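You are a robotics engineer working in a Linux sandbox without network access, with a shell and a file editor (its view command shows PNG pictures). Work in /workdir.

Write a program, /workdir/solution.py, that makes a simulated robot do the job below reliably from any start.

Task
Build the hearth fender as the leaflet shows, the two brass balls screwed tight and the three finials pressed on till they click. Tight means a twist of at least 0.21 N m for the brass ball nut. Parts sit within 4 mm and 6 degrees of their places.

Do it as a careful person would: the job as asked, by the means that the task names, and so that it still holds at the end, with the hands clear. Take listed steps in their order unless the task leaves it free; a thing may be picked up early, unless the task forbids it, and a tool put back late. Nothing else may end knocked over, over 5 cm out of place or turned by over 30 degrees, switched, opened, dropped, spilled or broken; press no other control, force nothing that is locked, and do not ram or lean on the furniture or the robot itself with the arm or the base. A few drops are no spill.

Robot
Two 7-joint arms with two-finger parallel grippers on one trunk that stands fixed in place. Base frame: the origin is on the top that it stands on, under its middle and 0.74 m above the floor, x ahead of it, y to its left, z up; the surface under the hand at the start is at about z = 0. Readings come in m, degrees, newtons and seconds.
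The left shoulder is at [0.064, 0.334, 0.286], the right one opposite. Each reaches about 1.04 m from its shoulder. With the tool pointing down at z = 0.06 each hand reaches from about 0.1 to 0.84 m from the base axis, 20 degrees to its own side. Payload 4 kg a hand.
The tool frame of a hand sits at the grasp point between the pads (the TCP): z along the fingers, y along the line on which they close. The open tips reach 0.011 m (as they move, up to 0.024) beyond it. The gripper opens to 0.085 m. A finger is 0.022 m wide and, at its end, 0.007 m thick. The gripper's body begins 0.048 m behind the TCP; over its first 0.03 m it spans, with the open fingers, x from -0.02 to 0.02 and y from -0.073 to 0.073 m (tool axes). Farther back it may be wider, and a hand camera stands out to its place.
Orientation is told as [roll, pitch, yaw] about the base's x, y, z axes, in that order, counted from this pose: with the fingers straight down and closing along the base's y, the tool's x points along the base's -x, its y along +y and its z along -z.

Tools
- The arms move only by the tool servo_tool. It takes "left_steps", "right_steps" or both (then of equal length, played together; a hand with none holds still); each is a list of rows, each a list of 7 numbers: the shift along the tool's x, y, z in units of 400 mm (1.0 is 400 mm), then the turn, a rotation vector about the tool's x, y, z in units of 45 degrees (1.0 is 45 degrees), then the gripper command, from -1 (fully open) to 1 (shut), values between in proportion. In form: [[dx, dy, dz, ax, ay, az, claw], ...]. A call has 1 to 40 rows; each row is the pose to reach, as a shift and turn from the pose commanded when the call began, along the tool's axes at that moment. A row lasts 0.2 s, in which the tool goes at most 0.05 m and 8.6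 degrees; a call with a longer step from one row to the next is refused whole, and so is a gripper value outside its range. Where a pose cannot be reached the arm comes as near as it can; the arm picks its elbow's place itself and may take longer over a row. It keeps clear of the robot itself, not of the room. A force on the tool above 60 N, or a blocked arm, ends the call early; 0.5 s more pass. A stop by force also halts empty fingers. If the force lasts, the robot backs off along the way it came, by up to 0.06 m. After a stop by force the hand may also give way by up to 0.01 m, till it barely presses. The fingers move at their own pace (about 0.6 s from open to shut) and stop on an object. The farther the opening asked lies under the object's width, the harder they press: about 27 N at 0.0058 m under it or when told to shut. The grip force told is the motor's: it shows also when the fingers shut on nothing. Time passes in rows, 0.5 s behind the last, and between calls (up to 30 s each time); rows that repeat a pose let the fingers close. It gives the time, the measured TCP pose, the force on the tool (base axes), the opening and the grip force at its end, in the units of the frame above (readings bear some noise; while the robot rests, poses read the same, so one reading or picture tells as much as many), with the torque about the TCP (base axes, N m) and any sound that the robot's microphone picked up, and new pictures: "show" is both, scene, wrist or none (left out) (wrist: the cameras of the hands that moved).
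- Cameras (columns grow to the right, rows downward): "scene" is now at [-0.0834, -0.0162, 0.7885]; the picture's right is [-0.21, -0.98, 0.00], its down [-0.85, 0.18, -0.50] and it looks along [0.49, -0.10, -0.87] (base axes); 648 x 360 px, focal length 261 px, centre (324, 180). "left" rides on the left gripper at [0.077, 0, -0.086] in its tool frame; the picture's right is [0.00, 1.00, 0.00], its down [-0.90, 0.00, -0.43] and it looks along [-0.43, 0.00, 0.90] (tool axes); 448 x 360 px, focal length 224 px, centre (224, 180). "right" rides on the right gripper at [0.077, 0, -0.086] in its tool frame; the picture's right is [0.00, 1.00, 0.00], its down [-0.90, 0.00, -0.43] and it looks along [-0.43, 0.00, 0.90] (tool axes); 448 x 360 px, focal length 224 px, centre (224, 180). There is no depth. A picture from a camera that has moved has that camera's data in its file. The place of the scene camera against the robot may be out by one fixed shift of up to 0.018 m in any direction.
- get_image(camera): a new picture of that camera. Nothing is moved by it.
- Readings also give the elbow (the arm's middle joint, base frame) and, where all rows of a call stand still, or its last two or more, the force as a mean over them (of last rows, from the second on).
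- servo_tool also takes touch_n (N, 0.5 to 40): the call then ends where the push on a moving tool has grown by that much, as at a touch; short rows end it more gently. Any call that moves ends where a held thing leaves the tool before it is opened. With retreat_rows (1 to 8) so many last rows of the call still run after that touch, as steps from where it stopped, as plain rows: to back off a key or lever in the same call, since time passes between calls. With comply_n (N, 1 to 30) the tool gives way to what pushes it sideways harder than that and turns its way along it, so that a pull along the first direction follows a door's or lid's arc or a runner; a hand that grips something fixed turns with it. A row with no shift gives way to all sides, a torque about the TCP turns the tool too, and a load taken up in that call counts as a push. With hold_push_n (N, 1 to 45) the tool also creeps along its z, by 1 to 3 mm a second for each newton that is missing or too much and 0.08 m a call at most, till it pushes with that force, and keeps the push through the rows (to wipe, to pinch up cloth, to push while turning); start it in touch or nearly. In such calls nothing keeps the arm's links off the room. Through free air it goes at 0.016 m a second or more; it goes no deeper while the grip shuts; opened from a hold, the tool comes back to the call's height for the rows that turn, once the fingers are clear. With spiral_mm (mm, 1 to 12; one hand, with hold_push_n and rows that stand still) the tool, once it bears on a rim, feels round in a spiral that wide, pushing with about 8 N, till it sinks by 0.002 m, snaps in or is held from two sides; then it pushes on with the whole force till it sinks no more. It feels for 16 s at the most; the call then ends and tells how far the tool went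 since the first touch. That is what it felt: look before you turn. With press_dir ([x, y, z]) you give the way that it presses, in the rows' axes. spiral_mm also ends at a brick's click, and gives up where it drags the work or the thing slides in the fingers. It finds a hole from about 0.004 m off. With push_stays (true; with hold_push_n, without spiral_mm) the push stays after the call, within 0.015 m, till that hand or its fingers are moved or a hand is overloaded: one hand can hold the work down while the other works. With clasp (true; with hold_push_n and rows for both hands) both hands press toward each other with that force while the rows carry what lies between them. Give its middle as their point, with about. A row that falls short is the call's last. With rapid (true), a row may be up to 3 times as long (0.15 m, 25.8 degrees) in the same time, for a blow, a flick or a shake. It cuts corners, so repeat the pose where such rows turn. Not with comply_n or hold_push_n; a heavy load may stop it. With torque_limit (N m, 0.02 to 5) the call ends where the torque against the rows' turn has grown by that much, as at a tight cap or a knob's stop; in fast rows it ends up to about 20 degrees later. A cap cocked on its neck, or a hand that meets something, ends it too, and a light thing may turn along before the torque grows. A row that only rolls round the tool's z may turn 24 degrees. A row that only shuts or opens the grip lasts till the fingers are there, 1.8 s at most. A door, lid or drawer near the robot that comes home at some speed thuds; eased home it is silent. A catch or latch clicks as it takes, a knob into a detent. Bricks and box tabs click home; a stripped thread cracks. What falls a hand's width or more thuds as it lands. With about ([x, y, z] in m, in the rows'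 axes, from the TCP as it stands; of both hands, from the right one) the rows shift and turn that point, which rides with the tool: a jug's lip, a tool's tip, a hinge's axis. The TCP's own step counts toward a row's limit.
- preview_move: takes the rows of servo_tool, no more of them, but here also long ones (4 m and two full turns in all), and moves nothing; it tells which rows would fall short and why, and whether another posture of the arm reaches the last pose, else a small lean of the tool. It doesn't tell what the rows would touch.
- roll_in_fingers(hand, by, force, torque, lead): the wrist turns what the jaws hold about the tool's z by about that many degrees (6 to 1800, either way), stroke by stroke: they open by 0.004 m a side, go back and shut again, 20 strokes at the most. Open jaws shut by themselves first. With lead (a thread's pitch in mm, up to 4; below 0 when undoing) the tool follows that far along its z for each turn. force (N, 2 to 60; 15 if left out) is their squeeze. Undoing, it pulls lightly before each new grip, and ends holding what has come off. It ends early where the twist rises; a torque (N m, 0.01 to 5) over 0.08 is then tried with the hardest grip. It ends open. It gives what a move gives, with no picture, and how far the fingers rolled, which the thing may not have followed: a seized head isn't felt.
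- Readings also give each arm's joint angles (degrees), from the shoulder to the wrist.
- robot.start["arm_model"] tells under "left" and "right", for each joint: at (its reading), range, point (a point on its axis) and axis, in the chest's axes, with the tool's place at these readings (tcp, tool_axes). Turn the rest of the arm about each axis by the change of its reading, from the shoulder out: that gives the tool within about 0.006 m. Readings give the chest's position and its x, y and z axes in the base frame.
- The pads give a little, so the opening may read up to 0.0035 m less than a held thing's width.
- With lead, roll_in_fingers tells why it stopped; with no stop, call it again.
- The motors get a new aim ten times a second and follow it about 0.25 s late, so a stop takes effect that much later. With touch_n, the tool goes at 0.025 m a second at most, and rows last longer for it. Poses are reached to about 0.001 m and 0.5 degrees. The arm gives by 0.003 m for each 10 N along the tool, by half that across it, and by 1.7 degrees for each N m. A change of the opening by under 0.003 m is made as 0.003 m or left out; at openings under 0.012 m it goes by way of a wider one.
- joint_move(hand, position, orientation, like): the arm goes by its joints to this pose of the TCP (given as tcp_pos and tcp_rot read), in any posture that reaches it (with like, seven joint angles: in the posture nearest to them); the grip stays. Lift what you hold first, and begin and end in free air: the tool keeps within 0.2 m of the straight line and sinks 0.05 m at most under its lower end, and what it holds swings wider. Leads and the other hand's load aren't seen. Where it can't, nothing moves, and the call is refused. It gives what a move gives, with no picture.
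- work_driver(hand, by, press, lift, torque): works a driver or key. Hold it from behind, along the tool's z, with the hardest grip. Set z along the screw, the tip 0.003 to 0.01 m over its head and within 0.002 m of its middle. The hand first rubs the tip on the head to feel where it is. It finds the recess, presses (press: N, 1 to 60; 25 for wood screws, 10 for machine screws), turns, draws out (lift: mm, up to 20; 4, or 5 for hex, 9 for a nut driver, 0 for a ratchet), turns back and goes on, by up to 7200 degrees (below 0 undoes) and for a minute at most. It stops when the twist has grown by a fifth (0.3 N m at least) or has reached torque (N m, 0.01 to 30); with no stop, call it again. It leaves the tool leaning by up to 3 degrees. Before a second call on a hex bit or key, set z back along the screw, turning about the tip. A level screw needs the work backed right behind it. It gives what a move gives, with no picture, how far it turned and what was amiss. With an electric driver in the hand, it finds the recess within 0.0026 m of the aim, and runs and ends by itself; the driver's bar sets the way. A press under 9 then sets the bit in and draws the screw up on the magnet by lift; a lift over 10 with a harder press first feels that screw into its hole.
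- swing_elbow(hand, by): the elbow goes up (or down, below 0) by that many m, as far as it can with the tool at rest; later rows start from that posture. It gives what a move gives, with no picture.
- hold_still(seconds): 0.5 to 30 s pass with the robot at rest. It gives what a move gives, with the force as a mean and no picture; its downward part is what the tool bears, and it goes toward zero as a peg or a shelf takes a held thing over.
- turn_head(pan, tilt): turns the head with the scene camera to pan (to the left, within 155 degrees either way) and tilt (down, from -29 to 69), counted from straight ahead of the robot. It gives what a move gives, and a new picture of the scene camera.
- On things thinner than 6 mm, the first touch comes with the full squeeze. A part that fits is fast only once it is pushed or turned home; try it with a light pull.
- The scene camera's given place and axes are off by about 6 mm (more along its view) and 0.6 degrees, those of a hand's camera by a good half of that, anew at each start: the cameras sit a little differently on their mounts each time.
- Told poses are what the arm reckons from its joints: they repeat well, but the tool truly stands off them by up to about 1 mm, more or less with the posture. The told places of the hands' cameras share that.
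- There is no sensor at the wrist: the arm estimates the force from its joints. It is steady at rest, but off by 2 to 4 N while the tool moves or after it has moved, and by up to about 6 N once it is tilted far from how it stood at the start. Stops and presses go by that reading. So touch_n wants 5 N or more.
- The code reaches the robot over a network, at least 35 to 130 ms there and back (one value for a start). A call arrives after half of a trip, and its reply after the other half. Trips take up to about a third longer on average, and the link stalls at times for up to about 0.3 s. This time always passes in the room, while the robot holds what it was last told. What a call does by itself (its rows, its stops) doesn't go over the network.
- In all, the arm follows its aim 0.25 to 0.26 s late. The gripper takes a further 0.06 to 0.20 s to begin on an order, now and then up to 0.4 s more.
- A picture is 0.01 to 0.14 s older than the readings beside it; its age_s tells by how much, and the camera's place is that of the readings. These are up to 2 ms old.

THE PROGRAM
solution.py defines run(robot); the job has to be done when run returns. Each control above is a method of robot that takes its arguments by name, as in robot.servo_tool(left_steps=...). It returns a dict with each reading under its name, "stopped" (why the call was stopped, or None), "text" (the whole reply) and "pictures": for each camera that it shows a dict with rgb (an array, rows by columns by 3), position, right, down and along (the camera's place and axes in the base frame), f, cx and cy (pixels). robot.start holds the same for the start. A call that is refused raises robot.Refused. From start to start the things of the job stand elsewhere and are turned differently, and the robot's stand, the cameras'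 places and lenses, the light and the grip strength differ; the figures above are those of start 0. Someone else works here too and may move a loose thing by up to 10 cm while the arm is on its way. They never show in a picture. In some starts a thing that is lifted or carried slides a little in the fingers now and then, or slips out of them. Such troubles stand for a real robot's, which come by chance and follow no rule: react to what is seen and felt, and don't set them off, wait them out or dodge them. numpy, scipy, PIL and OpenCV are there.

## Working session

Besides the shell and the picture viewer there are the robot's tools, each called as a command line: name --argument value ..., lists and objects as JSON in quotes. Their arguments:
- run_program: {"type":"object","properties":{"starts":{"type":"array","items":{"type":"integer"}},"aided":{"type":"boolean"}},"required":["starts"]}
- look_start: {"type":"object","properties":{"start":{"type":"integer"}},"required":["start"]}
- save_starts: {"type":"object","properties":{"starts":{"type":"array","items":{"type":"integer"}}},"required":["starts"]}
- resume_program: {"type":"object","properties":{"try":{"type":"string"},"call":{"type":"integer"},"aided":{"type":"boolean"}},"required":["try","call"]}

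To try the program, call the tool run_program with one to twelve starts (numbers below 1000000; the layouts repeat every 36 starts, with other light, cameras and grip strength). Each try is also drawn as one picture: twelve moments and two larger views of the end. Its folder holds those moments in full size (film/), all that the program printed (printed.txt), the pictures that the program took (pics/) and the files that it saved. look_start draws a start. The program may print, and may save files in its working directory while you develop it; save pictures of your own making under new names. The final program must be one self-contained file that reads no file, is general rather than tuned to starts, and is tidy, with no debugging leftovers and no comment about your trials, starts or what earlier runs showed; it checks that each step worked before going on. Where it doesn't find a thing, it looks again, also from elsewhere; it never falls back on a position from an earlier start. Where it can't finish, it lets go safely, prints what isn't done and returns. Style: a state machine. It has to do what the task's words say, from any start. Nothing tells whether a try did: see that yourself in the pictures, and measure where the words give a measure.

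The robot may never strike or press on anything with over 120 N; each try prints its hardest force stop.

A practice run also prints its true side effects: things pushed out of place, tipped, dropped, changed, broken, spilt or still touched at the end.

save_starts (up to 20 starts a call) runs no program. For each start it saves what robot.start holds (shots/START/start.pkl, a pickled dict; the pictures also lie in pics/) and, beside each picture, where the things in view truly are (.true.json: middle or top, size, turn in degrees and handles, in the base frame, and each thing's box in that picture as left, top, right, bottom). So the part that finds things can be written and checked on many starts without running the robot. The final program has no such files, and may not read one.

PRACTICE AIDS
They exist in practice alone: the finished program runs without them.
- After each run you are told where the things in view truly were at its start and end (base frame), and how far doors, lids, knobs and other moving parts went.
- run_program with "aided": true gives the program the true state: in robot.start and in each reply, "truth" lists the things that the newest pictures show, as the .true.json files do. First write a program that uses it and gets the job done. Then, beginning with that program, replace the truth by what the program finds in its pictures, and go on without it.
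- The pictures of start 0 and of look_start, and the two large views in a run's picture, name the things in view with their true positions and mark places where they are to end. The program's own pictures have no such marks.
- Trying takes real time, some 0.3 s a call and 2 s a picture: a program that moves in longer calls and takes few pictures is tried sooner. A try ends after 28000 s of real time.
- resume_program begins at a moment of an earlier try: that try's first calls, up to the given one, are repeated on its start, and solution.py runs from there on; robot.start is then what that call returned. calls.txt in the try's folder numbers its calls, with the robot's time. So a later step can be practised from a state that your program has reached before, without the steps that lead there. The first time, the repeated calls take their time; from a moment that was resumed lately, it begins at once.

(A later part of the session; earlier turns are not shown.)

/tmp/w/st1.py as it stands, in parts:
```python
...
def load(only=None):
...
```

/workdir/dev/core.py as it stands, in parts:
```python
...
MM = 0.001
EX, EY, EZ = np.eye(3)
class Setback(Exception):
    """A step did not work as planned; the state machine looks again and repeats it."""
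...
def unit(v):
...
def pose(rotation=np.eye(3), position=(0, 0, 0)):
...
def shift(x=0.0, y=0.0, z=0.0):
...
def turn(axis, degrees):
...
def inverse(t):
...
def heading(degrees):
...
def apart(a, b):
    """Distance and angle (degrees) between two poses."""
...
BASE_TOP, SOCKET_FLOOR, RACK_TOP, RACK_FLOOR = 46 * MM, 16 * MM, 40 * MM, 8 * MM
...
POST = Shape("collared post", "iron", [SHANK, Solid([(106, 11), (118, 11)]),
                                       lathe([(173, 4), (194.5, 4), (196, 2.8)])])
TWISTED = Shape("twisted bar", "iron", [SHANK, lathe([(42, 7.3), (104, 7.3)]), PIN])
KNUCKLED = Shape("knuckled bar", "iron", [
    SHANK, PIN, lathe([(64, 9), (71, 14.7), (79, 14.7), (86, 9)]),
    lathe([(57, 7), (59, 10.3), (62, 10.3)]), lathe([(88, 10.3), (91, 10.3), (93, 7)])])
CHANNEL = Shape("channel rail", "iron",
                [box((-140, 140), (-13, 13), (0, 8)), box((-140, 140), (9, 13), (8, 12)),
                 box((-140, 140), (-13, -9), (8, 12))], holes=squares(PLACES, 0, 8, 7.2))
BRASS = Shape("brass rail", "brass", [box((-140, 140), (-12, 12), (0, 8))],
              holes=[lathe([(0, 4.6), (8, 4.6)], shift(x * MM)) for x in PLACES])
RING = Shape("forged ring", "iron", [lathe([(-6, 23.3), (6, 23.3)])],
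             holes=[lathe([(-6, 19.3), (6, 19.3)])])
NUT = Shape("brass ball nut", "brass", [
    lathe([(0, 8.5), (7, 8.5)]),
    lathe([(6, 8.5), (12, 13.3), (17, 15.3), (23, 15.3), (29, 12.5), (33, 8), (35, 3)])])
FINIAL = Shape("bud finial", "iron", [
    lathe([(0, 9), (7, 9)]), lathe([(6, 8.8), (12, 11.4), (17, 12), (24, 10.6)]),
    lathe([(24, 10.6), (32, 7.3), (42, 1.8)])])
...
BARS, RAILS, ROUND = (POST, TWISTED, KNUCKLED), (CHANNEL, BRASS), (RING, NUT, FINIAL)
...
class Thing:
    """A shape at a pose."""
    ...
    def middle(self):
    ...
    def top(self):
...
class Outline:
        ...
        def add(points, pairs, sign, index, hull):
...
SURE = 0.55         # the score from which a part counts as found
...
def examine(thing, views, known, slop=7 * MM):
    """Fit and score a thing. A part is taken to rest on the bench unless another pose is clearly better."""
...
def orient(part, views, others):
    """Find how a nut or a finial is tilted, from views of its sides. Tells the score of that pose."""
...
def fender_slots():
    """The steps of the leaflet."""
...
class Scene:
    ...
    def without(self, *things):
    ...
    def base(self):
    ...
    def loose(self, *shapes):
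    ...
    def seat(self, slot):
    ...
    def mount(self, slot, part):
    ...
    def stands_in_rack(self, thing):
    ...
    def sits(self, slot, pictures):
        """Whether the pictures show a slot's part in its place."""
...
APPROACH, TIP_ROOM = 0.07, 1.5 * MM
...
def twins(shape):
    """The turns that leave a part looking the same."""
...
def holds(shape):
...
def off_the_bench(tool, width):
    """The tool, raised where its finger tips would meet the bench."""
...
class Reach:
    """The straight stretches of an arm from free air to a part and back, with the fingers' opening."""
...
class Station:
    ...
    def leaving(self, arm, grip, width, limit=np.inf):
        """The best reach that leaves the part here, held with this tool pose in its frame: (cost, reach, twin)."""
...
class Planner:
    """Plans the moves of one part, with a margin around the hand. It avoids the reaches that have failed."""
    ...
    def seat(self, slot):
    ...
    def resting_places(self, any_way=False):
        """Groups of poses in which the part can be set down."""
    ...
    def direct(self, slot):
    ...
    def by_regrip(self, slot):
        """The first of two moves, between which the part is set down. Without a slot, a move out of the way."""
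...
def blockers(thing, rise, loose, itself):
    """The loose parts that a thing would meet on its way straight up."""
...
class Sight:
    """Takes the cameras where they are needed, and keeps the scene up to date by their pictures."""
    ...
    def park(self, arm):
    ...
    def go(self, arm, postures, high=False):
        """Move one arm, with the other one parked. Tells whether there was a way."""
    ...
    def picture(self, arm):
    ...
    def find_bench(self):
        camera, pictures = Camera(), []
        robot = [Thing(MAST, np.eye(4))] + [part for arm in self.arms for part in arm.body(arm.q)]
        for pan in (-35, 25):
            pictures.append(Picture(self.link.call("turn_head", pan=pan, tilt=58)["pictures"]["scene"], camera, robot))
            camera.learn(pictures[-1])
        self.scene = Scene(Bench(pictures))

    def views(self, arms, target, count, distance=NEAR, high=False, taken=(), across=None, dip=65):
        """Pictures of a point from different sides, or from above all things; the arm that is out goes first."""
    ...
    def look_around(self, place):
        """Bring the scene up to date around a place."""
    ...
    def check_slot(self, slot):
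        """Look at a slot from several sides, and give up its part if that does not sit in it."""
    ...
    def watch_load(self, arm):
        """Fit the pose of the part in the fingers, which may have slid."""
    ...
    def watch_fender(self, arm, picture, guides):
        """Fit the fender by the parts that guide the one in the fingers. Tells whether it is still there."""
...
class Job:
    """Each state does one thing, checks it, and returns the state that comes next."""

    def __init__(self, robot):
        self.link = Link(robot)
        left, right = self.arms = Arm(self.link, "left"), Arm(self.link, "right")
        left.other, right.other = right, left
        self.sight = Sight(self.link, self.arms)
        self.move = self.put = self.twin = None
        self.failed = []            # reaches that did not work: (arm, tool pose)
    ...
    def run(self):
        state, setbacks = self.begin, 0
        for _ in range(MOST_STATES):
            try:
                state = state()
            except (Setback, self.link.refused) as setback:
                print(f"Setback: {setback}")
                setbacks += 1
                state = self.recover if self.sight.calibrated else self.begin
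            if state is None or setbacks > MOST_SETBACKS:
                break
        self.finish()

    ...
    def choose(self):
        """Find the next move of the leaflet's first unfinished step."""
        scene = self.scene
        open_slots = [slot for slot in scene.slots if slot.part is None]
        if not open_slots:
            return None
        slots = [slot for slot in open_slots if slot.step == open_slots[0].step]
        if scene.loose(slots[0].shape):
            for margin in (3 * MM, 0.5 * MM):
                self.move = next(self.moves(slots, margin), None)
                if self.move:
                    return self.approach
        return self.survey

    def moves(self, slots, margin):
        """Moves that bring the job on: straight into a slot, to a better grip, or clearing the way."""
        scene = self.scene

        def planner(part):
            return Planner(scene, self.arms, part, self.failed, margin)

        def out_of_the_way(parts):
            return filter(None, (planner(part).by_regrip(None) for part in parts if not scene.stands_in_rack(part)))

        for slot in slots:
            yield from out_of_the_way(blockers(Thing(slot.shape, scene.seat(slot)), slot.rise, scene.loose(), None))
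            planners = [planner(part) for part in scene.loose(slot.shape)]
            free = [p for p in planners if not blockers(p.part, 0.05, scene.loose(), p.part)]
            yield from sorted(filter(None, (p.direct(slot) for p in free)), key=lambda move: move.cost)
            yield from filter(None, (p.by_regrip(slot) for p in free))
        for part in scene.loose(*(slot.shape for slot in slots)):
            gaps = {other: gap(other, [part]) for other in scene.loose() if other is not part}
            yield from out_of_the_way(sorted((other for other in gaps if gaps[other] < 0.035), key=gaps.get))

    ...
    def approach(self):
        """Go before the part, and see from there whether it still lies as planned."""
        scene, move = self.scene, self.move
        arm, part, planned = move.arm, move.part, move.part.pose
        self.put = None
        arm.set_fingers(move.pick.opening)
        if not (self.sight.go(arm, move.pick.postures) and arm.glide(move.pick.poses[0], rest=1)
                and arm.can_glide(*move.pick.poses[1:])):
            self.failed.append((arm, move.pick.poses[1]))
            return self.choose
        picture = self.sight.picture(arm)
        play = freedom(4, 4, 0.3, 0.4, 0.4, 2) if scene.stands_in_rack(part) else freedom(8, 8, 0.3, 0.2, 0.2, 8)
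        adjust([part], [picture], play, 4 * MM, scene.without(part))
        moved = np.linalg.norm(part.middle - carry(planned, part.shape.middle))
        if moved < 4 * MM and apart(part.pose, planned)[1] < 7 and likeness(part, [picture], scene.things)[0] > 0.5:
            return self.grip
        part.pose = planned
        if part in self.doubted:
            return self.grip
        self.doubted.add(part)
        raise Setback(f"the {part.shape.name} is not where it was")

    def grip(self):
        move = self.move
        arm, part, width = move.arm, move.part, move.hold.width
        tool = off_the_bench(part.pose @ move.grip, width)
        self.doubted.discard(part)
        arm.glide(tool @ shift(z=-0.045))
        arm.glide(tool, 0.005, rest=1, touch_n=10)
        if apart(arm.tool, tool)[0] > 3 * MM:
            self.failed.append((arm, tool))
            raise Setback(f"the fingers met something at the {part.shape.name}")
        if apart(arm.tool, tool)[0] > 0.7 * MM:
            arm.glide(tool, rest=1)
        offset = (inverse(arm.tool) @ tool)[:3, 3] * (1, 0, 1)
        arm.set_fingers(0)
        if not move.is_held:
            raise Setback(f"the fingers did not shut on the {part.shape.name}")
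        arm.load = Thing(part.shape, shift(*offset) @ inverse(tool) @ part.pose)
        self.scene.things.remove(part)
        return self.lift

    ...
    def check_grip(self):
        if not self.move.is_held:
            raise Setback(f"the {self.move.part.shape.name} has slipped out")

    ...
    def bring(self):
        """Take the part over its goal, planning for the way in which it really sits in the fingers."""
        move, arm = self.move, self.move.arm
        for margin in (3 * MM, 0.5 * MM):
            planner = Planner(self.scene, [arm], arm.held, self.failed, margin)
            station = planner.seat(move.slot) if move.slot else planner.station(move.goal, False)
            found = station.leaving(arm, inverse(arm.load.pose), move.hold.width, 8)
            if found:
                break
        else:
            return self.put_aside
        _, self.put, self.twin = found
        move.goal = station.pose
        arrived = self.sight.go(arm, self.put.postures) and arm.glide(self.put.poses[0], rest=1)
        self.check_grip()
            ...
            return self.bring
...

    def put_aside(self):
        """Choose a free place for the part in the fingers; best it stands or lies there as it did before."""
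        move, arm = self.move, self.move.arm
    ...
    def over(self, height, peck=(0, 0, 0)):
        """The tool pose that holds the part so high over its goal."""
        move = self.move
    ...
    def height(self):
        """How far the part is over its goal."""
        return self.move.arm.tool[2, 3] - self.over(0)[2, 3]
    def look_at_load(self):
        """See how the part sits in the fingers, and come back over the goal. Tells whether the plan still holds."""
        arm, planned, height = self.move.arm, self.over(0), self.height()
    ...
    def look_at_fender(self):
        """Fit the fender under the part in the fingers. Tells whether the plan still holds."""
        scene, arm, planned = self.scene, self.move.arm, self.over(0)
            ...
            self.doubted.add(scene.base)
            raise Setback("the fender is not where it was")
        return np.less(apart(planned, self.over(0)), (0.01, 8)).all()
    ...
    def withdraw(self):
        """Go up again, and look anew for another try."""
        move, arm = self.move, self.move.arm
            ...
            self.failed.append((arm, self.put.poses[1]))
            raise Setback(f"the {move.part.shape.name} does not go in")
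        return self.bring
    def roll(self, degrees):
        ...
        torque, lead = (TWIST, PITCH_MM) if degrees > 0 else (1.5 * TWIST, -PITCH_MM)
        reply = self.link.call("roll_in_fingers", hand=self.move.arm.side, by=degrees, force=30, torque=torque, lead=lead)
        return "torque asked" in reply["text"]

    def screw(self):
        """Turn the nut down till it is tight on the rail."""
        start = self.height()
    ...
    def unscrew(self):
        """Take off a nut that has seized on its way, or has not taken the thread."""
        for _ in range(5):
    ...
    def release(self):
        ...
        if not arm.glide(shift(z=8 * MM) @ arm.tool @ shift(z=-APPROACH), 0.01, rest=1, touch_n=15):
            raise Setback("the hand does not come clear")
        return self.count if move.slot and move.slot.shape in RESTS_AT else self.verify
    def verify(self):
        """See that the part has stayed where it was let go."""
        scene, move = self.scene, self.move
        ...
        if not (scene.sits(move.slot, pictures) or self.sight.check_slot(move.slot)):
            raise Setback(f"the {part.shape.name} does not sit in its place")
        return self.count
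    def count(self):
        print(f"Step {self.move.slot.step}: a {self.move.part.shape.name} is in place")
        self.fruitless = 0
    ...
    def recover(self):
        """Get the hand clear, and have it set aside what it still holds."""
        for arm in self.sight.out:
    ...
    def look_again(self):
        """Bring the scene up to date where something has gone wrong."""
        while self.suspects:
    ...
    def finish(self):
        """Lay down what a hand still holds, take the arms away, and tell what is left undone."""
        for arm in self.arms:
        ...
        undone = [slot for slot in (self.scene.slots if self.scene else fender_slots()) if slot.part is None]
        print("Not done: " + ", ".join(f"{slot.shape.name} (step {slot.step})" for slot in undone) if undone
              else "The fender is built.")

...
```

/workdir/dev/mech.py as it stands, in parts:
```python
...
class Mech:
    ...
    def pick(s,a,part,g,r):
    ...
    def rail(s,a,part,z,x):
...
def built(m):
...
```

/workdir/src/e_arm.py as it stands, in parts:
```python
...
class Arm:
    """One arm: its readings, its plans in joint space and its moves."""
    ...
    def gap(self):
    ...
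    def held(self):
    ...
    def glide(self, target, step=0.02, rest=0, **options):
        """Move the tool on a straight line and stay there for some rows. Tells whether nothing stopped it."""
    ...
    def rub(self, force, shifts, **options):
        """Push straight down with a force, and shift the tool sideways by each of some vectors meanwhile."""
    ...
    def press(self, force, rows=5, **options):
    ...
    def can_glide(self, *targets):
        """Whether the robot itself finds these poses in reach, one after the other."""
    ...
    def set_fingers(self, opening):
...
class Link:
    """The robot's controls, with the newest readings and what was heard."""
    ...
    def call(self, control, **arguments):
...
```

```bash
cd /workdir && cat src/a_geometry.py | sed -n 1,96p; ls runs; nproc; df -h /workdir /tmp | tail -2
```

```text
"""Builds the hearth fender of the leaflet with two arms.

The program is a state machine (class Job). It finds the parts by fitting models of them to its
pictures, plans its grips and paths against these models, and checks each step by feel and sight.
All lengths are in metres, all poses are 4 x 4 matrices in the base frame.
"""
import contextlib
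import functools
import heapq
import itertools
import warnings

import cv2
import numpy as np
from scipy import ndimage
from scipy.spatial import cKDTree
from scipy.spatial.transform import Rotation

warnings.filterwarnings("ignore", "Gimbal lock")

MM = 0.001
EX, EY, EZ = np.eye(3)


class Setback(Exception):
    """A step did not work as planned; the state machine looks again and repeats it."""


# ----------------------------------------------------------------------------- poses

def unit(v):
    v = np.asarray(v, float)
    return v / np.maximum(np.linalg.norm(v, axis=-1, keepdims=True), 1e-12)


def pose(rotation=np.eye(3), position=(0, 0, 0)):
    result = np.eye(4)
    result[:3, :3], result[:3, 3] = rotation, position
    return result


def shift(x=0.0, y=0.0, z=0.0):
    return pose(position=(x, y, z))


def turn(axis, degrees):
    return pose(Rotation.from_rotvec(np.radians(degrees) * unit(axis)).as_matrix())


def inverse(t):
    return pose(t[:3, :3].T, -t[:3, :3].T @ t[:3, 3])


def carry(t, points):
    """Points moved by a pose, or by each of a stack of poses."""
    points = np.asarray(points, float)
    if t.ndim == 2:
        return points @ t[:3, :3].T + t[:3, 3]
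    return points @ t[:, :3, :3].transpose(0, 2, 1) + t[:, None, :3, 3]


def aimed(z, x, position=(0, 0, 0)):
    """The pose with this z axis whose x axis is as near to x as can be."""
    z = unit(z)
    y = unit(np.cross(z, x))
    return pose(np.column_stack([np.cross(y, z), y, z]), position)


def heading(degrees):
    return np.array([np.cos(np.radians(degrees)), np.sin(np.radians(degrees)), 0.0])


def angle(u, v):
    return np.degrees(np.arccos(np.clip(np.sum(unit(u) * unit(v), axis=-1), -1, 1)))


def rotvec(rotation):
    return Rotation.from_matrix(rotation).as_rotvec()


def apart(a, b):
    """Distance and angle (degrees) between two poses."""
    return (np.linalg.norm(a[:3, 3] - b[:3, 3]),
            np.degrees(np.linalg.norm(rotvec(a[:3, :3].T @ b[:3, :3]))))


def between(a, b, share):
    spin = Rotation.from_rotvec(share * rotvec(a[:3, :3].T @ b[:3, :3])).as_matrix()
    return pose(a[:3, :3] @ spin, a[:3, 3] + share * (b[:3, 3] - a[:3, 3]))


def line(a, b, step, swing=8.0):
    """Poses from a (left out) to b, no more than step and swing degrees apart."""
    distance, degrees = apart(a, b)
    count = max(1, int(np.ceil(max(distance / step, degrees / swing))))
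    return [between(a, b, k / count) for k in range(1, count + 1)]
003_start17
004_start0
005_start4
006_start3
006_start8
007_start34
008_start0
008_start13
008_start5
009_start17
009_start19
009_start21
009_start23
009_start26
009_start28
009_start29
009_start30
009_start32
009_start33
009_start6
009_start9
010_start0
011_start0
012_start0
013_start0
014_start0
015_start0
015_start1
015_start10
015_start11
015_start12
015_start2
015_start3
015_start4
015_start7
015_start8
016_start41
016_start42
016_start45
016_start49
016_start53
016_start57
016_start59
016_start64
016_start65
016_start66
016_start68
016_start69
017_start101
017_start105
017_start72
017_start74
017_start76
017_start79
017_start81
017_start83
017_start86
017_start88
017_start93
017_start95
018_start68
019_start68
2
/dev/vda        252G  5.1G   77G   7% /
/dev/vda        252G  5.1G   77G   7% /
```

```bash
cd /workdir && cp -r src /tmp/w/src_before_020 && cat > src/h_job.py <<'EOF'
# ----------------------------------------------------------------------------- the state machine

MOST_SETBACKS, MOST_STATES, MOST_DETOURS, MOST_SURVEYS = 30, 1200, 12, 4
RESTS_AT = {NUT: 7.5 * MM, FINIAL: 2 * MM}      # over its seat, before it is turned or pressed
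# A part that has slid in the fingers seems to stay high; up to so many mm it can only be down all the same.
SLIDE = {POST: 22, TWISTED: 22, KNUCKLED: 22, CHANNEL: 12, BRASS: 9, RING: 16, NUT: 3.2, FINIAL: 4.5}
# Tries aside: mm across the line on which the fingers close, mm along it, and degrees of turn.
PECKS = {**dict.fromkeys(BARS, [(3, 0, 0), (-3, 0, 0), (6, 0, 0), (-6, 0, 0), (0, 3, 0), (0, -3, 0)]),
         **dict.fromkeys(RAILS, [(0, 0, 1), (0, 0, -1)]),
         RING: [(1, 0, 0), (-1, 0, 0)],
         NUT: [(3, 0, 0), (-3, 0, 0)],
         FINIAL: [3 * heading(degrees) for degrees in (0, 180, 60, 240, 120, 300)]}
STRAIGHT = (0, 0, 0)
TWIST, PITCH_MM = 0.4, 1.25


class Job:
    """Each state does one thing, checks it, and returns the state that comes next."""

    def __init__(self, robot):
        self.link = Link(robot)
        left, right = self.arms = Arm(self.link, "left"), Arm(self.link, "right")
        left.other, right.other = right, left
        self.sight = Sight(self.link, self.arms)
        self.move = self.put = self.twin = None
        self.failed = []            # reaches that did not work: (arm, tool pose)
        self.doubted = []           # places of things that have just had a second look
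        self.suspects = []          # places where something has gone wrong
        self.studied = set()        # nuts and finials whose tilt is known
        self.surveys = 0            # since the last part went in
        self.detours = 0            # moves since then, or since the last survey

    @property
    def scene(self):
        return self.sight.scene

    def run(self):
        state, setbacks = self.begin, 0
        for _ in range(MOST_STATES):
            try:
                state = state()
            except (Setback, self.link.refused) as setback:
                print(f"Setback: {setback}")
                setbacks += 1
                state = self.recover if self.sight.calibrated else self.begin
            if state is None or setbacks > MOST_SETBACKS:
                break
        self.finish()

    def suspect(self, place):
        self.suspects = [p for p in self.suspects if np.hypot(*(p - place)[:2]) > 0.1] + [place]

    def is_first_doubt(self, thing):
        """Whether a thing that is not seen well where it should be has had no second look there yet."""
        is_first = all(np.linalg.norm(thing.middle - place) > 0.012 for place in self.doubted)
        self.doubted.append(thing.middle)
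        return is_first

    # ---- finding things and choosing a move

    def begin(self):
        for arm in self.arms:
            self.sight.park(arm)
        self.sight.find_bench()
        return self.survey

    def survey(self):
        self.surveys += 1
        if self.surveys > MOST_SURVEYS:
            return None
        self.failed, self.studied, self.detours = [], set(), 0
        self.sight.survey()
        if not self.sight.calibrated:
            return self.survey
        x, y, _ = self.scene.base.middle
        self.link.call("turn_head", pan=float(np.degrees(np.arctan2(y, x + 0.1))), tilt=60)
        return self.choose

    def choose(self):
        """Find the next move of the leaflet's first unfinished step."""
        slots = self.scene.next_slots
        if not slots:
            return None
        parts = self.scene.loose(slots[0].shape)
        if slots[0].shape in RESTS_AT and not self.studied.issuperset(parts):
            return self.study
        self.detours += 1
        for margin in (3 * MM, 0.5 * MM) if parts and self.detours <= MOST_DETOURS else ():
            self.move = next(self.moves(slots, margin), None)
            if self.move:
                return self.approach
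        return self.survey

    def study(self):
        """Look at the nuts or the finials from the sides, to see how each of them is tilted."""
        scene = self.scene
        for part in scene.loose(scene.next_slots[0].shape):
            if part not in self.studied:
                before, pictures = part.pose, self.sight.views(self.arms, part.middle, 3, 0.2, dip=45)
                if not pictures or orient(part, pictures, scene.without(part)) < SURE:
                    part.pose = before
                    if self.is_first_doubt(part):
                        self.suspect(part.middle)
                self.studied.add(part)
        return self.look_again

    def moves(self, slots, margin):
        """Moves that bring the job on: straight into a slot, to a better grip, or clearing the way."""
        scene = self.scene

        def planner(part):
            return Planner(scene, self.arms, part, self.failed, margin)

        def out_of_the_way(parts):
            return filter(None, (planner(part).by_regrip(None) for part in parts if not scene.stands_in_rack(part)))

        for slot in slots:
            yield from filter(None, (planner(part).direct(slot) for part in scene.loose() if scene.is_on(part, slot)))
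        for slot in slots:
            yield from out_of_the_way(blockers(Thing(slot.shape, scene.seat(slot)), slot.rise, scene.loose(), None))
            planners = [planner(part) for part in scene.loose(slot.shape)]
            free = [p for p in planners if not blockers(p.part, 0.05, scene.loose(), p.part)]
            yield from sorted(filter(None, (p.direct(slot) for p in free)), key=lambda move: move.cost)
            yield from filter(None, (p.by_regrip(slot) for p in free))
        wanted = scene.loose(*(slot.shape for slot in slots))
        for part in wanted:
            gaps = {other: gap(other, [part]) for other in scene.loose() if other is not part}
            yield from out_of_the_way(sorted((other for other in gaps if gaps[other] < 0.035), key=gaps.get))
        yield from out_of_the_way(wanted if margin < MM else ())

    # ---- taking a part

    def approach(self):
        """Go before the part, and see from there whether it still lies as planned."""
        move, arm = self.move, self.move.arm
        self.put = None
        arm.set_fingers(move.pick.opening)
        if not (self.sight.go(arm, move.pick.postures) and arm.glide(move.pick.poses[0], rest=1)
                and arm.can_glide(*move.pick.poses[1:])):
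            self.failed.append((arm, move.pick.poses[1]))
            return self.choose
        if not self.sight.watch_part(move.part, self.sight.picture(arm)) and self.is_first_doubt(move.part):
            raise Setback(f"the {move.part.shape.name} is not where it was")
        return self.grip

    def grip(self):
        move = self.move
        arm, part, width = move.arm, move.part, move.hold.width
        tool = off_the_bench(part.pose @ move.grip, width)
        arm.glide(tool @ shift(z=-0.045))
        arm.glide(tool, 0.005, rest=1, touch_n=10)
        if apart(arm.tool, tool)[0] > 3 * MM:
            self.failed.append((arm, tool))
            raise Setback(f"the fingers met something at the {part.shape.name}")
        if apart(arm.tool, tool)[0] > 0.7 * MM:
            arm.glide(tool, rest=1)
        offset = (inverse(arm.tool) @ tool)[:3, 3] * (1, 0, 1)
        arm.set_fingers(0)
        if not move.is_held:
            raise Setback(f"the fingers did not shut on the {part.shape.name}")
        arm.load = Thing(part.shape, shift(*offset) @ inverse(tool) @ part.pose)
        self.scene.things.remove(part)
        self.studied.discard(part)
        if not (move.slot and self.scene.is_on(part, move.slot)):
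            return self.lift
        self.put = Reach(arm, move.pick.poses[::-1], None, move.pick.opening, 0)
        self.twin = min(twins(part.shape), key=lambda twin: apart(move.goal @ twin, part.pose)[1])
        return self.insert

    def lift(self):
        poses = self.move.pick.poses
        came_free = self.pull_up(shift(z=poses[2][2, 3] - poses[1][2, 3]) @ self.move.arm.tool)
        self.check_grip()
        if not came_free:
            raise Setback(f"the {self.move.part.shape.name} does not come free")
        return self.bring

    def pull_up(self, top):
        """Take the part up to a tool pose; a rail on the bars gives way to them. Tells whether it came free."""
        arm = self.move.arm
        if arm.load.shape not in RAILS or arm.held.middle[2] < BASE_TOP + 0.05:
            return arm.glide(top, 0.005, rest=1, touch_n=18)
        for _ in range(8):
            left = top[2, 3] - arm.tool[2, 3]
            if left < 2 * MM or not self.move.is_held:
                return True
            arm.glide(shift(z=min(0.02 - left, 0)) @ top, 0.002, comply_n=3)
        return False

    def check_grip(self):
        if not self.move.is_held:
            raise Setback(f"the {self.move.part.shape.name} has slipped out")

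    # ---- putting it in its place

    def bring(self):
        """Take the part over its goal, planning for the way in which it really sits in the fingers."""
        move, arm = self.move, self.move.arm
        for margin in (3 * MM, 0.5 * MM):
            planner = Planner(self.scene, [arm], arm.held, self.failed, margin)
            station = planner.seat(move.slot) if move.slot else planner.station(move.goal, False)
            found = station.leaving(arm, inverse(arm.load.pose), move.hold.width, 8)
            if found:
                break
        else:
            return self.put_aside
        _, self.put, self.twin = found
        move.goal = station.pose
        arrived = self.sight.go(arm, self.put.postures) and arm.glide(self.put.poses[0], rest=1)
        self.check_grip()
        if not (arrived and arm.can_glide(*self.put.poses[1:])):
            self.failed.append((arm, self.put.poses[1]))
            return self.bring
        return self.align if move.slot else self.set_down

    def put_aside(self):
        """Choose a free place for the part in the fingers; best it stands or lies there as it did before."""
        move, arm = self.move, self.move.arm
        planner = Planner(self.scene, [arm], arm.held, self.failed, MM)
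        places = itertools.chain.from_iterable(planner.resting_places(any_way=True))
        for at in sorted(places, key=lambda at: abs(at[2, 2] - move.part.pose[2, 2]) > 0.5) + [move.part.pose]:
            if planner.station(at, False).leaving(arm, inverse(arm.load.pose), move.hold.width, 8):
                move.goal, move.slot, move.tries = at, None, 0
                return self.bring
        return None

    def over(self, height, peck=STRAIGHT):
        """The tool pose that holds the part so high over its goal."""
        move = self.move
        goal = self.scene.seat(move.slot) if move.slot else move.goal
        closing = unit(self.put.poses[1][:3, 1] * (1, 1, 0))
        aside = (peck[0] * np.cross(closing, EZ) + peck[1] * closing) * MM
        nudged = shift(*goal[:3, 3] + aside + height * EZ) @ turn(EZ, peck[2]) @ pose(goal[:3, :3])
        return nudged @ self.twin @ inverse(move.arm.load.pose)

    def height(self):
        """How far the part is over its goal."""
        return self.move.arm.tool[2, 3] - self.over(0)[2, 3]

    def look_at_load(self):
        """See how the part sits in the fingers, and come back over the goal. Tells whether the plan still holds."""
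        arm, planned, height = self.move.arm, self.over(0), self.height()
        self.sight.watch_load(arm)
        self.check_grip()
        return np.less(apart(planned, self.over(0)), (0.02, 8)).all() and arm.glide(self.over(height), rest=1)

    def look_at_fender(self):
        """Fit the fender under the part in the fingers. Tells whether the plan still holds."""
        scene, arm, planned = self.scene, self.move.arm, self.over(0)
        guides = [scene.base] if self.move.slot.shape in BARS else scene.mounted
        if not self.sight.watch_fender(arm, self.sight.picture(arm), guides) and self.is_first_doubt(scene.base):
            raise Setback("the fender is not where it was")
        return np.less(apart(planned, self.over(0)), (0.01, 8)).all()

    def align(self):
        slot, arm = self.move.slot, self.move.arm
        self.link.sounds = ""
        if not (self.look_at_load() and self.look_at_fender()):
            return self.bring
        if slot.rise - slot.entry > 0.05:
            arm.glide(self.over(slot.rise))
            came_down = arm.glide(self.over(slot.entry + 0.015), rest=1, touch_n=10)
            self.check_grip()
            if not (came_down and self.look_at_fender()):
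                return self.withdraw
        return self.insert

    def lower(self, peck):
        """Take the part down till it touches."""
        move, arm = self.move, self.move.arm
        arm.glide(self.over(self.height(), peck))
        for height, step, rest in ((move.entry + 3 * MM, 0.004, 1), (move.entry + MM, 0.004, 0),
                                   (RESTS_AT.get(move.part.shape, 0) - 9 * MM, 0.003, 0)):
            if height < self.height() and not arm.glide(self.over(height, peck), step, rest, touch_n=8):
                break

    def work_down(self, peck):
        """Rub a rail or a ring round its goal in widening circles, and follow it down each time that it sinks."""
        arm, shape, radius = self.move.arm, self.move.part.shape, 2
        oval, down = (0.3, 2.2 * MM) if shape is RING else (1, 3 * MM)
        circle = np.array([self.scene.base.pose[:3, :3] @ (heading(k) * (oval, 1, 1)) for k in range(0, 360, 30)])
        while self.move.is_held and self.height() > down and radius <= (5 if self.height() < SLIDE[shape] * MM else 8):
            height = self.height()
            arm.rub(8, (self.over(height, peck) - arm.tool)[:3, 3] + radius * MM * circle)
            radius += 1
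            if self.height() < height - 3 * MM:
                self.lower(peck)
                radius = 2
        arm.glide(self.over(self.height(), peck))

    def insert(self):
        """Lower the part; where it stays high, feel for the way in, or try a little aside."""
        move, arm, shape = self.move, self.move.arm, self.move.part.shape
        rest = RESTS_AT.get(shape, 0)
        most = rest + SLIDE[shape] * MM
        for peck in (STRAIGHT, *PECKS[shape]):
            if peck is not STRAIGHT and not self.pull_up(self.over(max(move.entry, self.height()) + 8 * MM)):
                break
            self.lower(peck)
            if shape in (*RAILS, RING) and move.slot and self.height() > 2.2 * MM:
                self.work_down(peck)
            elif rest + 3 * MM < self.height() < move.entry - 4 * MM:
                arm.press(14)
            if shape is NUT and self.height() > most:
                arm.press(10, 3, spiral_mm=4)
            self.check_grip()
            if rest - 7 * MM < self.height() < most:
                return {NUT: self.screw, FINIAL: self.click}.get(shape, self.release)
        return self.withdraw

    def rise(self):
        """Take the part up, clear of its goal. Tells whether it came free."""
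        move, tool = self.move, self.move.arm.tool
        if not self.put or np.hypot(*(self.over(0) - tool)[:2, 3]) > 0.02:
            return self.pull_up(shift(z=0.03) @ tool)
        way = move.slot.rise - self.height() if move.slot else self.put.poses[0][2, 3] - tool[2, 3]
        return way < 0.01 or self.pull_up(self.over(self.height() + way))

    def withdraw(self):
        """Go up again, and look anew for another try."""
        move, arm = self.move, self.move.arm
        came_free = self.rise()
        self.check_grip()
        move.tries += 1
        if move.tries > 1 or not came_free:
            self.failed.append((arm, self.put.poses[1]))
            raise Setback(f"the {move.part.shape.name} does not go in")
        return self.bring

    def roll(self, degrees):
        """Turn the nut in the fingers. Gives the robot's account of it."""
        torque, lead = (TWIST, PITCH_MM) if degrees > 0 else (1.5 * TWIST, -PITCH_MM)
        told = self.link.call("roll_in_fingers", hand=self.move.arm.side, by=degrees, force=30, torque=torque,
                              lead=lead)["text"]
        if "hold nothing" in told or "shut on nothing" in told:
            raise Setback("the nut has left the fingers")
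        return told

    def screw(self):
        """Turn the nut down till it is tight on the rail."""
        start = self.height()
        for calls in range(8):
            before = self.height()
            if "torque asked" in self.roll(1080):
                return self.release if self.height() < max(3 * MM, start - 5.5 * MM) else self.unscrew
            if self.height() < start - 13 * MM or (calls > 1 and self.height() > before - MM):
                break
        return self.unscrew

    def unscrew(self):
        """Take off a nut that has seized on its way, or has not taken the thread."""
        for _ in range(5):
            if "come off" in self.roll(-1080):
                break
        self.move.arm.set_fingers(0)
        self.move.tries += 1
        return self.withdraw

    def click(self):
        """Press the finial on, harder and harder till it clicks; one that is on already holds a light pull."""
        arm = self.move.arm
        for force in (18, 26, 34, 42):
            arm.press(force, 6)
            if "snap" in self.link.sounds or "click" in self.link.sounds:
                return self.release
        arm.ease()
        is_fast = not arm.glide(shift(z=0.012) @ arm.tool, 0.001, touch_n=8)
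        return self.release if is_fast else self.withdraw

    def set_down(self):
        if not self.look_at_load():
            return self.bring
        if self.move.entry:
            return self.insert
        self.move.arm.glide(self.over(-0.5 * MM), 0.004, rest=1, touch_n=7)
        self.check_grip()
        return self.release

    def release(self):
        scene, move, arm = self.scene, self.move, self.move.arm
        move.part.pose = move.goal @ self.twin
        arm.ease()
        arm.set_fingers(max(self.put.opening, arm.gap))
        arm.load = None
        if move.slot:
            scene.mount(move.slot, move.part)
        else:
            scene.things.append(move.part)
        if not arm.glide(shift(z=8 * MM) @ arm.tool @ shift(z=-APPROACH), 0.01, rest=1, touch_n=15):
            raise Setback("the hand does not come clear")
        return self.count if move.slot and move.slot.shape in RESTS_AT else self.verify

    def verify(self):
        """See that the part has stayed where it was let go."""
        scene, move = self.scene, self.move
        part, pictures = move.part, [self.sight.picture(move.arm)]
        pictures += self.sight.views([move.arm], part.middle, 1, taken=pictures)
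        if not move.slot:
            if examine(part, pictures, scene.things) < SURE:
                self.suspect(part.middle)
            return self.look_again
        if not (scene.sits(move.slot, pictures) or self.sight.check_slot(move.slot)):
            raise Setback(f"the {part.shape.name} does not sit in its place")
        return self.count

    def count(self):
        print(f"Step {self.move.slot.step}: a {self.move.part.shape.name} is in place")
        self.failed, self.doubted, self.surveys, self.detours = [], [], 0, 0
        if "thud" in self.link.sounds:
            self.suspect(self.scene.base.middle)
        return self.look_again

    # ---- when things go wrong

    def recover(self):
        """Get the hand clear, and have it set aside what it still holds."""
        for arm in self.sight.out:
            place = arm.tool[:3, 3]
            self.suspect(place)
            if arm.load and self.move.is_held and self.rise() and self.move.is_held:
                return self.put_aside
            arm.load = None
            arm.ease()
            arm.set_fingers(arm.gap + 0.01)
            if place[2] < 0.3:
                arm.glide(arm.tool @ shift(z=-0.06), touch_n=15)
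        return self.look_again

    def look_again(self):
        """Bring the scene up to date where something has gone wrong."""
        while self.suspects:
            self.studied.clear()
            self.sight.look_around(self.suspects.pop())
        return self.choose

    def finish(self):
        """Lay down what a hand still holds, take the arms away, and tell what is left undone."""
        for arm in self.arms:
            try:
                if arm.load:
                    arm.glide(shift(z=-arm.tool[2, 3]) @ arm.tool, 0.005, touch_n=8)
                    arm.set_fingers(arm.gap + 0.012)
                    arm.load = None
                    arm.glide(arm.tool @ shift(z=-APPROACH), touch_n=15)
                self.sight.park(arm)
            except (Setback, self.link.refused) as setback:
                print(f"Setback: {setback}")
        undone = [slot for slot in (self.scene.slots if self.scene else fender_slots()) if slot.part is None]
        print("Not done: " + ", ".join(f"{slot.shape.name} (step {slot.step})" for slot in undone) if undone
              else "The fender is built.")


def run(robot):
    Job(robot).run()
EOF
grep -h "hold_push_n" runs/016_start42/log.txt runs/016_start66/log.txt runs/016_start64/log.txt | head -30 | cut -c1-260; grep -h -B1 -A0 "^== release" runs/016_start42/log.txt | grep -v "^--" | head -5; grep -h -B3 "^== release" runs/016_start42/log.txt | grep "servo" | cut -c1-130 | head -40
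```

```text
  #146 servo l t341 [0.3381, 0.184, 0.1857] [-0.3, 0.3, 176.1] F [-3.0, 0.7, 12.0] g 0.012 {'hold_push_n': 14} 
  #441 servo l t852 [0.3268, 0.0654, 0.2265] [-0.3, 0.4, 85.6] F [0.3, 0.0, 9.0] g 0.0241 {'hold_push_n': 14} 
  #447 servo l t860 [0.3266, 0.0682, 0.2263] [0.1, 0.3, 85.6] F [0.6, -1.7, 8.1] g 0.0241 {'hold_push_n': 14} 
  #453 servo l t868 [0.3265, 0.0648, 0.2261] [0.0, 0.2, 85.7] F [-0.7, 0.1, 9.1] g 0.0241 {'hold_push_n': 14} 
  #464 servo l t881 [0.3273, 0.0666, 0.2262] [0.0, 0.3, 85.6] F [-0.8, -0.5, 9.6] g 0.0241 {'hold_push_n': 14} 
  #470 servo l t888 [0.3269, 0.066, 0.2261] [0.1, 0.1, 86.3] F [0.3, 1.5, 8.8] g 0.0241 {'hold_push_n': 14} 
  #476 servo l t896 [0.3264, 0.066, 0.2262] [-0.2, 0.1, 85.1] F [0.2, 0.1, 9.8] g 0.0241 {'hold_push_n': 14} 
  #530 servo l t953 [0.3258, 0.066, 0.229] [-0.3, -0.1, 85.9] F [-0.5, 0.4, 8.7] g 0.0241 {'hold_push_n': 14} 
  #575 servo r t1035 [0.328, 0.0651, 0.2261] [0.0, 0.1, -93.8] F [-0.6, -1.4, 10.5] g 0.0241 {'hold_push_n': 14} 
  #581 servo r t1043 [0.3278, 0.0636, 0.2262] [-0.1, 0.2, -93.4] F [-0.8, 1.3, 9.8] g 0.0241 {'hold_push_n': 14} 
  #587 servo r t1051 [0.3282, 0.0654, 0.2262] [0.2, 0.2, -93.5] F [-2.0, 0.6, 9.5] g 0.0241 {'hold_push_n': 14} 
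  #593 servo r t1058 [0.3283, 0.0634, 0.2302] [-0.1, 0.5, -93.5] F [0.4, 0.9, 8.7] g 0.0241 {'hold_push_n': 14} 
  #599 servo r t1066 [0.3282, 0.0666, 0.226] [0.3, -0.2, -93.5] F [-0.4, 0.6, 8.8] g 0.0241 {'hold_push_n': 14} 
  #605 servo r t1074 [0.3289, 0.0648, 0.2261] [-0.1, -0.1, -93.2] F [-0.2, 1.0, 10.8] g 0.0241 {'hold_push_n': 14} 
  #611 servo r t1082 [0.3269, 0.0652, 0.2259] [0.2, 0.0, -93.7] F [0.8, 1.4, 10.0] g 0.0241 {'hold_push_n': 14} 
  #617 servo r t1090 [0.328, 0.0644, 0.226] [0.1, 0.0, -93.3] F [-0.8, 0.2, 10.2] g 0.0241 {'hold_push_n': 14} 
  #623 servo r t1097 [0.3279, 0.065, 0.226] [0.1, 0.1, -93.8] F [-0.8, -0.6, 10.5] g 0.0241 {'hold_push_n': 14} 
  #647 servo r t1124 [0.3281, 0.0661, 0.2262] [0.1, -0.2, -94.3] F [0.6, 1.2, 13.0] g 0.0241 {'hold_push_n': 14} 
  #653 servo r t1131 [0.3274, 0.0636, 0.23] [0.2, 0.1, -93.9] F [0.0, 0.3, 9.5] g 0.0241 {'hold_push_n': 14} 
  #659 servo r t1139 [0.3275, 0.0665, 0.2152] [0.0, -0.3, -93.9] F [0.2, 0.7, 7.8] g 0.0241 {'hold_push_n': 14} 
  #759 servo l t1527 [0.3374, 0.1789, 0.2368] [0.2, 0.5, 146.2] F [0.4, -0.4, 1.8] g 0.0308 {'hold_push_n': 10, 'spiral_mm': 4} the left tool went since the first touch: [0.004, -0.0041, -0.0112] / stopped in row 3 (left hand): it sank and bears again, or is h
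  #834 servo l t2167 [0.334, 0.244, 0.245] [0.0, 0.0, 136.3] F [0.6, -1.2, 7.5] g 0.0305 {'hold_push_n': 10, 'spiral_mm': 4} the left tool went since the first touch: [0.0005, 0.001, 0.0]
  #866 servo l t2408 [0.345, 0.1346, 0.2204] [-0.1, -65.6, -133.5] F [-0.4, 3.1, 17.3] g 0.0235 {'hold_push_n': 18} heard: snap
  #894 servo r t2459 [0.323, 0.0653, 0.2257] [0.0, -35.7, 1.6] F [0.6, -0.3, 16.6] g 0.0235 {'hold_push_n': 18} heard: snap
  #920 servo r t2502 [0.3179, 0.184, 0.2141] [175.9, -89.1, -174.4] F [-1.1, 0.0, 16.7] g 0.0235 {'hold_push_n': 18} 
  #921 servo r t2504 [0.3189, 0.1845, 0.212] [166.3, -88.6, -164.8] F [-0.3, -0.7, 23.9] g 0.0235 {'hold_push_n': 26} heard: snap
  #265 servo r t572 [0.364, 0.179, 0.1954] [-0.3, 0.0, -94.4] F [0.7, 1.2, -4.4] g 0.0259 {'hold_push_n': 14} 
  #417 servo l t837 [0.3629, 0.1457, 0.2257] [0.0, 0.2, 85.4] F [-2.5, 3.0, 11.4] g 0.024 {'hold_push_n': 14} 
  #505 servo l t1173 [0.3698, 0.2689, 0.2389] [0.1, -0.5, -95.1] F [-0.5, 2.2, 0.4] g 0.0307 {'hold_push_n': 10, 'spiral_mm': 4} the left tool went since the first touch: [0.0001, 0.0026, -0.0066] / stopped in row 3 (left hand): it sank and bears again, or is 
  #550 servo r t1446 [0.3699, 0.1348, 0.2211] [2.1, 66.1, -47.9] F [0.7, 1.7, 17.6] g 0.0237 {'hold_push_n': 18} heard: snap
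  height -0.4
== release cpu 71 real 615
  height 4.4
== release cpu 75 real 718
  height 0.5
  #94 servo l t241 [0.3195, -0.0549, 0.213] [0.0, -0.1, 176.3] F [-0.3, 0.1, -2.8] g 0.012 {'touch_n': 8} 
  #95 servo l t244 [0.3205, -0.055, 0.1815] [0.0, -0.1, 176.3] F [-0.3, 1.0, -1.9] g 0.012 {'touch_n': 8} stopped in row 14 (left 
  #145 servo l t339 [0.3376, 0.1844, 0.1858] [-0.3, 0.1, 176.2] F [-0.2, 0.3, -2.7] g 0.012 {'touch_n': 8} stopped in row 12 (left
  #146 servo l t341 [0.3381, 0.184, 0.1857] [-0.3, 0.3, 176.1] F [-3.0, 0.7, 12.0] g 0.012 {'hold_push_n': 14} 
  #176 servo r t396 [0.3163, 0.0633, 0.1693] [-0.1, -55.2, -2.1] F [0.1, 0.0, -2.4] g 0.012 {'touch_n': 8} 
  #177 servo r t399 [0.3162, 0.0641, 0.139] [0.4, -55.2, -2.3] F [0.3, -0.3, 1.1] g 0.012 {'touch_n': 8} stopped in row 13 (right 
  #210 servo l t453 [0.3231, 0.0039, 0.2128] [0.5, 0.2, 86.7] F [-0.2, 0.0, -3.4] g 0.012 {'touch_n': 8} 
  #211 servo l t456 [0.3242, 0.0045, 0.1819] [0.6, 0.1, 86.7] F [1.4, -0.4, -2.6] g 0.012 {'touch_n': 8} stopped in row 14 (left h
  #243 servo l t513 [0.3326, 0.1234, 0.2127] [-0.3, 0.1, -94.1] F [0.0, -0.6, -2.3] g 0.012 {'touch_n': 8} 
  #244 servo l t516 [0.3331, 0.1242, 0.184] [-0.3, 0.0, -93.6] F [-0.1, 0.3, -1.8] g 0.012 {'touch_n': 8} stopped in row 13 (left 
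  #274 servo r t563 [0.326, 0.0333, 0.2386] [0.0, -0.2, -93.6] F [0.4, -0.3, -5.0] g 0.026 {'touch_n': 8} 
  #275 servo r t569 [0.3258, 0.0353, 0.1591] [0.0, 0.2, -93.6] F [0.7, 2.0, -4.0] g 0.026 {'touch_n': 8} stopped in row 30 (right 
  #303 servo r t610 [0.3253, 0.0342, 0.2608] [-0.2, -0.3, -93.9] F [0.9, 0.7, -1.4] g 0.0115 {'touch_n': 8} 
  #304 servo r t616 [0.3269, 0.0347, 0.1894] [-0.3, 0.1, -93.9] F [0.2, -0.2, -0.2] g 0.0115 {'touch_n': 8} stopped in row 27 (rig
  #335 servo l t665 [0.3319, 0.0931, 0.2611] [0.4, 0.2, -93.9] F [-0.7, 0.3, -0.3] g 0.012 {'touch_n': 8} 
  #336 servo l t671 [0.3317, 0.0926, 0.1891] [-0.1, 0.1, -94.4] F [0.3, 0.4, 0.0] g 0.012 {'touch_n': 8} stopped in row 27 (left h
  #364 servo r t719 [0.323, -0.0251, 0.2609] [-0.4, 0.0, 86.5] F [0.6, -0.4, -1.6] g 0.012 {'touch_n': 8} 
  #365 servo r t725 [0.3221, -0.0254, 0.1889] [-0.5, 0.0, 86.5] F [0.9, -1.6, 0.5] g 0.0115 {'touch_n': 8} stopped in row 26 (righ
  #393 servo r t770 [0.3357, 0.1542, 0.2615] [-0.2, 0.1, -93.6] F [0.5, -1.4, 0.2] g 0.012 {'touch_n': 8} 
  #394 servo r t776 [0.3351, 0.1544, 0.1887] [0.3, 0.1, -93.6] F [0.7, 0.1, 1.5] g 0.012 {'touch_n': 8} stopped in row 28 (right h
  #537 servo l t962 [0.4492, 0.0496, 0.0794] [0.2, -0.4, 90.6] F [1.2, -0.2, -4.6] g 0.0241  
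  #538 servo l t965 [0.4485, 0.0501, 0.0281] [0.2, -1.1, 90.5] F [-0.4, -1.4, -1.4] g 0.0241 {'touch_n': 7} stopped in row 15 (lef
  #658 servo r t1138 [0.3276, 0.0659, 0.2259] [-0.1, -0.7, -93.9] F [-0.4, 0.6, -3.5] g 0.0241 {'touch_n': 8} stopped in row 8 (ri
  #659 servo r t1139 [0.3275, 0.0665, 0.2152] [0.0, -0.3, -93.9] F [0.2, 0.7, 7.8] g 0.0241 {'hold_push_n': 14} 
  #728 servo l t1476 [0.4524, 0.0595, 0.0844] [0.1, -45.0, -105.1] F [0.3, -1.2, -2.2] g 0.0283  
  #729 servo l t1480 [0.4513, 0.0603, 0.0287] [0.1, -45.0, -105.1] F [0.0, -0.5, -1.6] g 0.0283 {'touch_n': 7} 
  #776 servo l t2050 [0.5255, 0.3992, 0.0897] [0.0, 0.0, -60.0] F [0.7, 0.0, -2.6] g 0.0283  
  #777 servo l t2054 [0.5266, 0.3991, 0.0434] [0.4, -0.2, -60.0] F [0.0, -0.4, -0.2] g 0.0283 {'touch_n': 7} stopped in row 14 (le
  #866 servo l t2408 [0.345, 0.1346, 0.2204] [-0.1, -65.6, -133.5] F [-0.4, 3.1, 17.3] g 0.0235 {'hold_push_n': 18} heard: snap
  #894 servo r t2459 [0.323, 0.0653, 0.2257] [0.0, -35.7, 1.6] F [0.6, -0.3, 16.6] g 0.0235 {'hold_push_n': 18} heard: snap
  #920 servo r t2502 [0.3179, 0.184, 0.2141] [175.9, -89.1, -174.4] F [-1.1, 0.0, 16.7] g 0.0235 {'hold_push_n': 18} 
  #921 servo r t2504 [0.3189, 0.1845, 0.212] [166.3, -88.6, -164.8] F [-0.3, -0.7, 23.9] g 0.0235 {'hold_push_n': 26} heard: snap
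```

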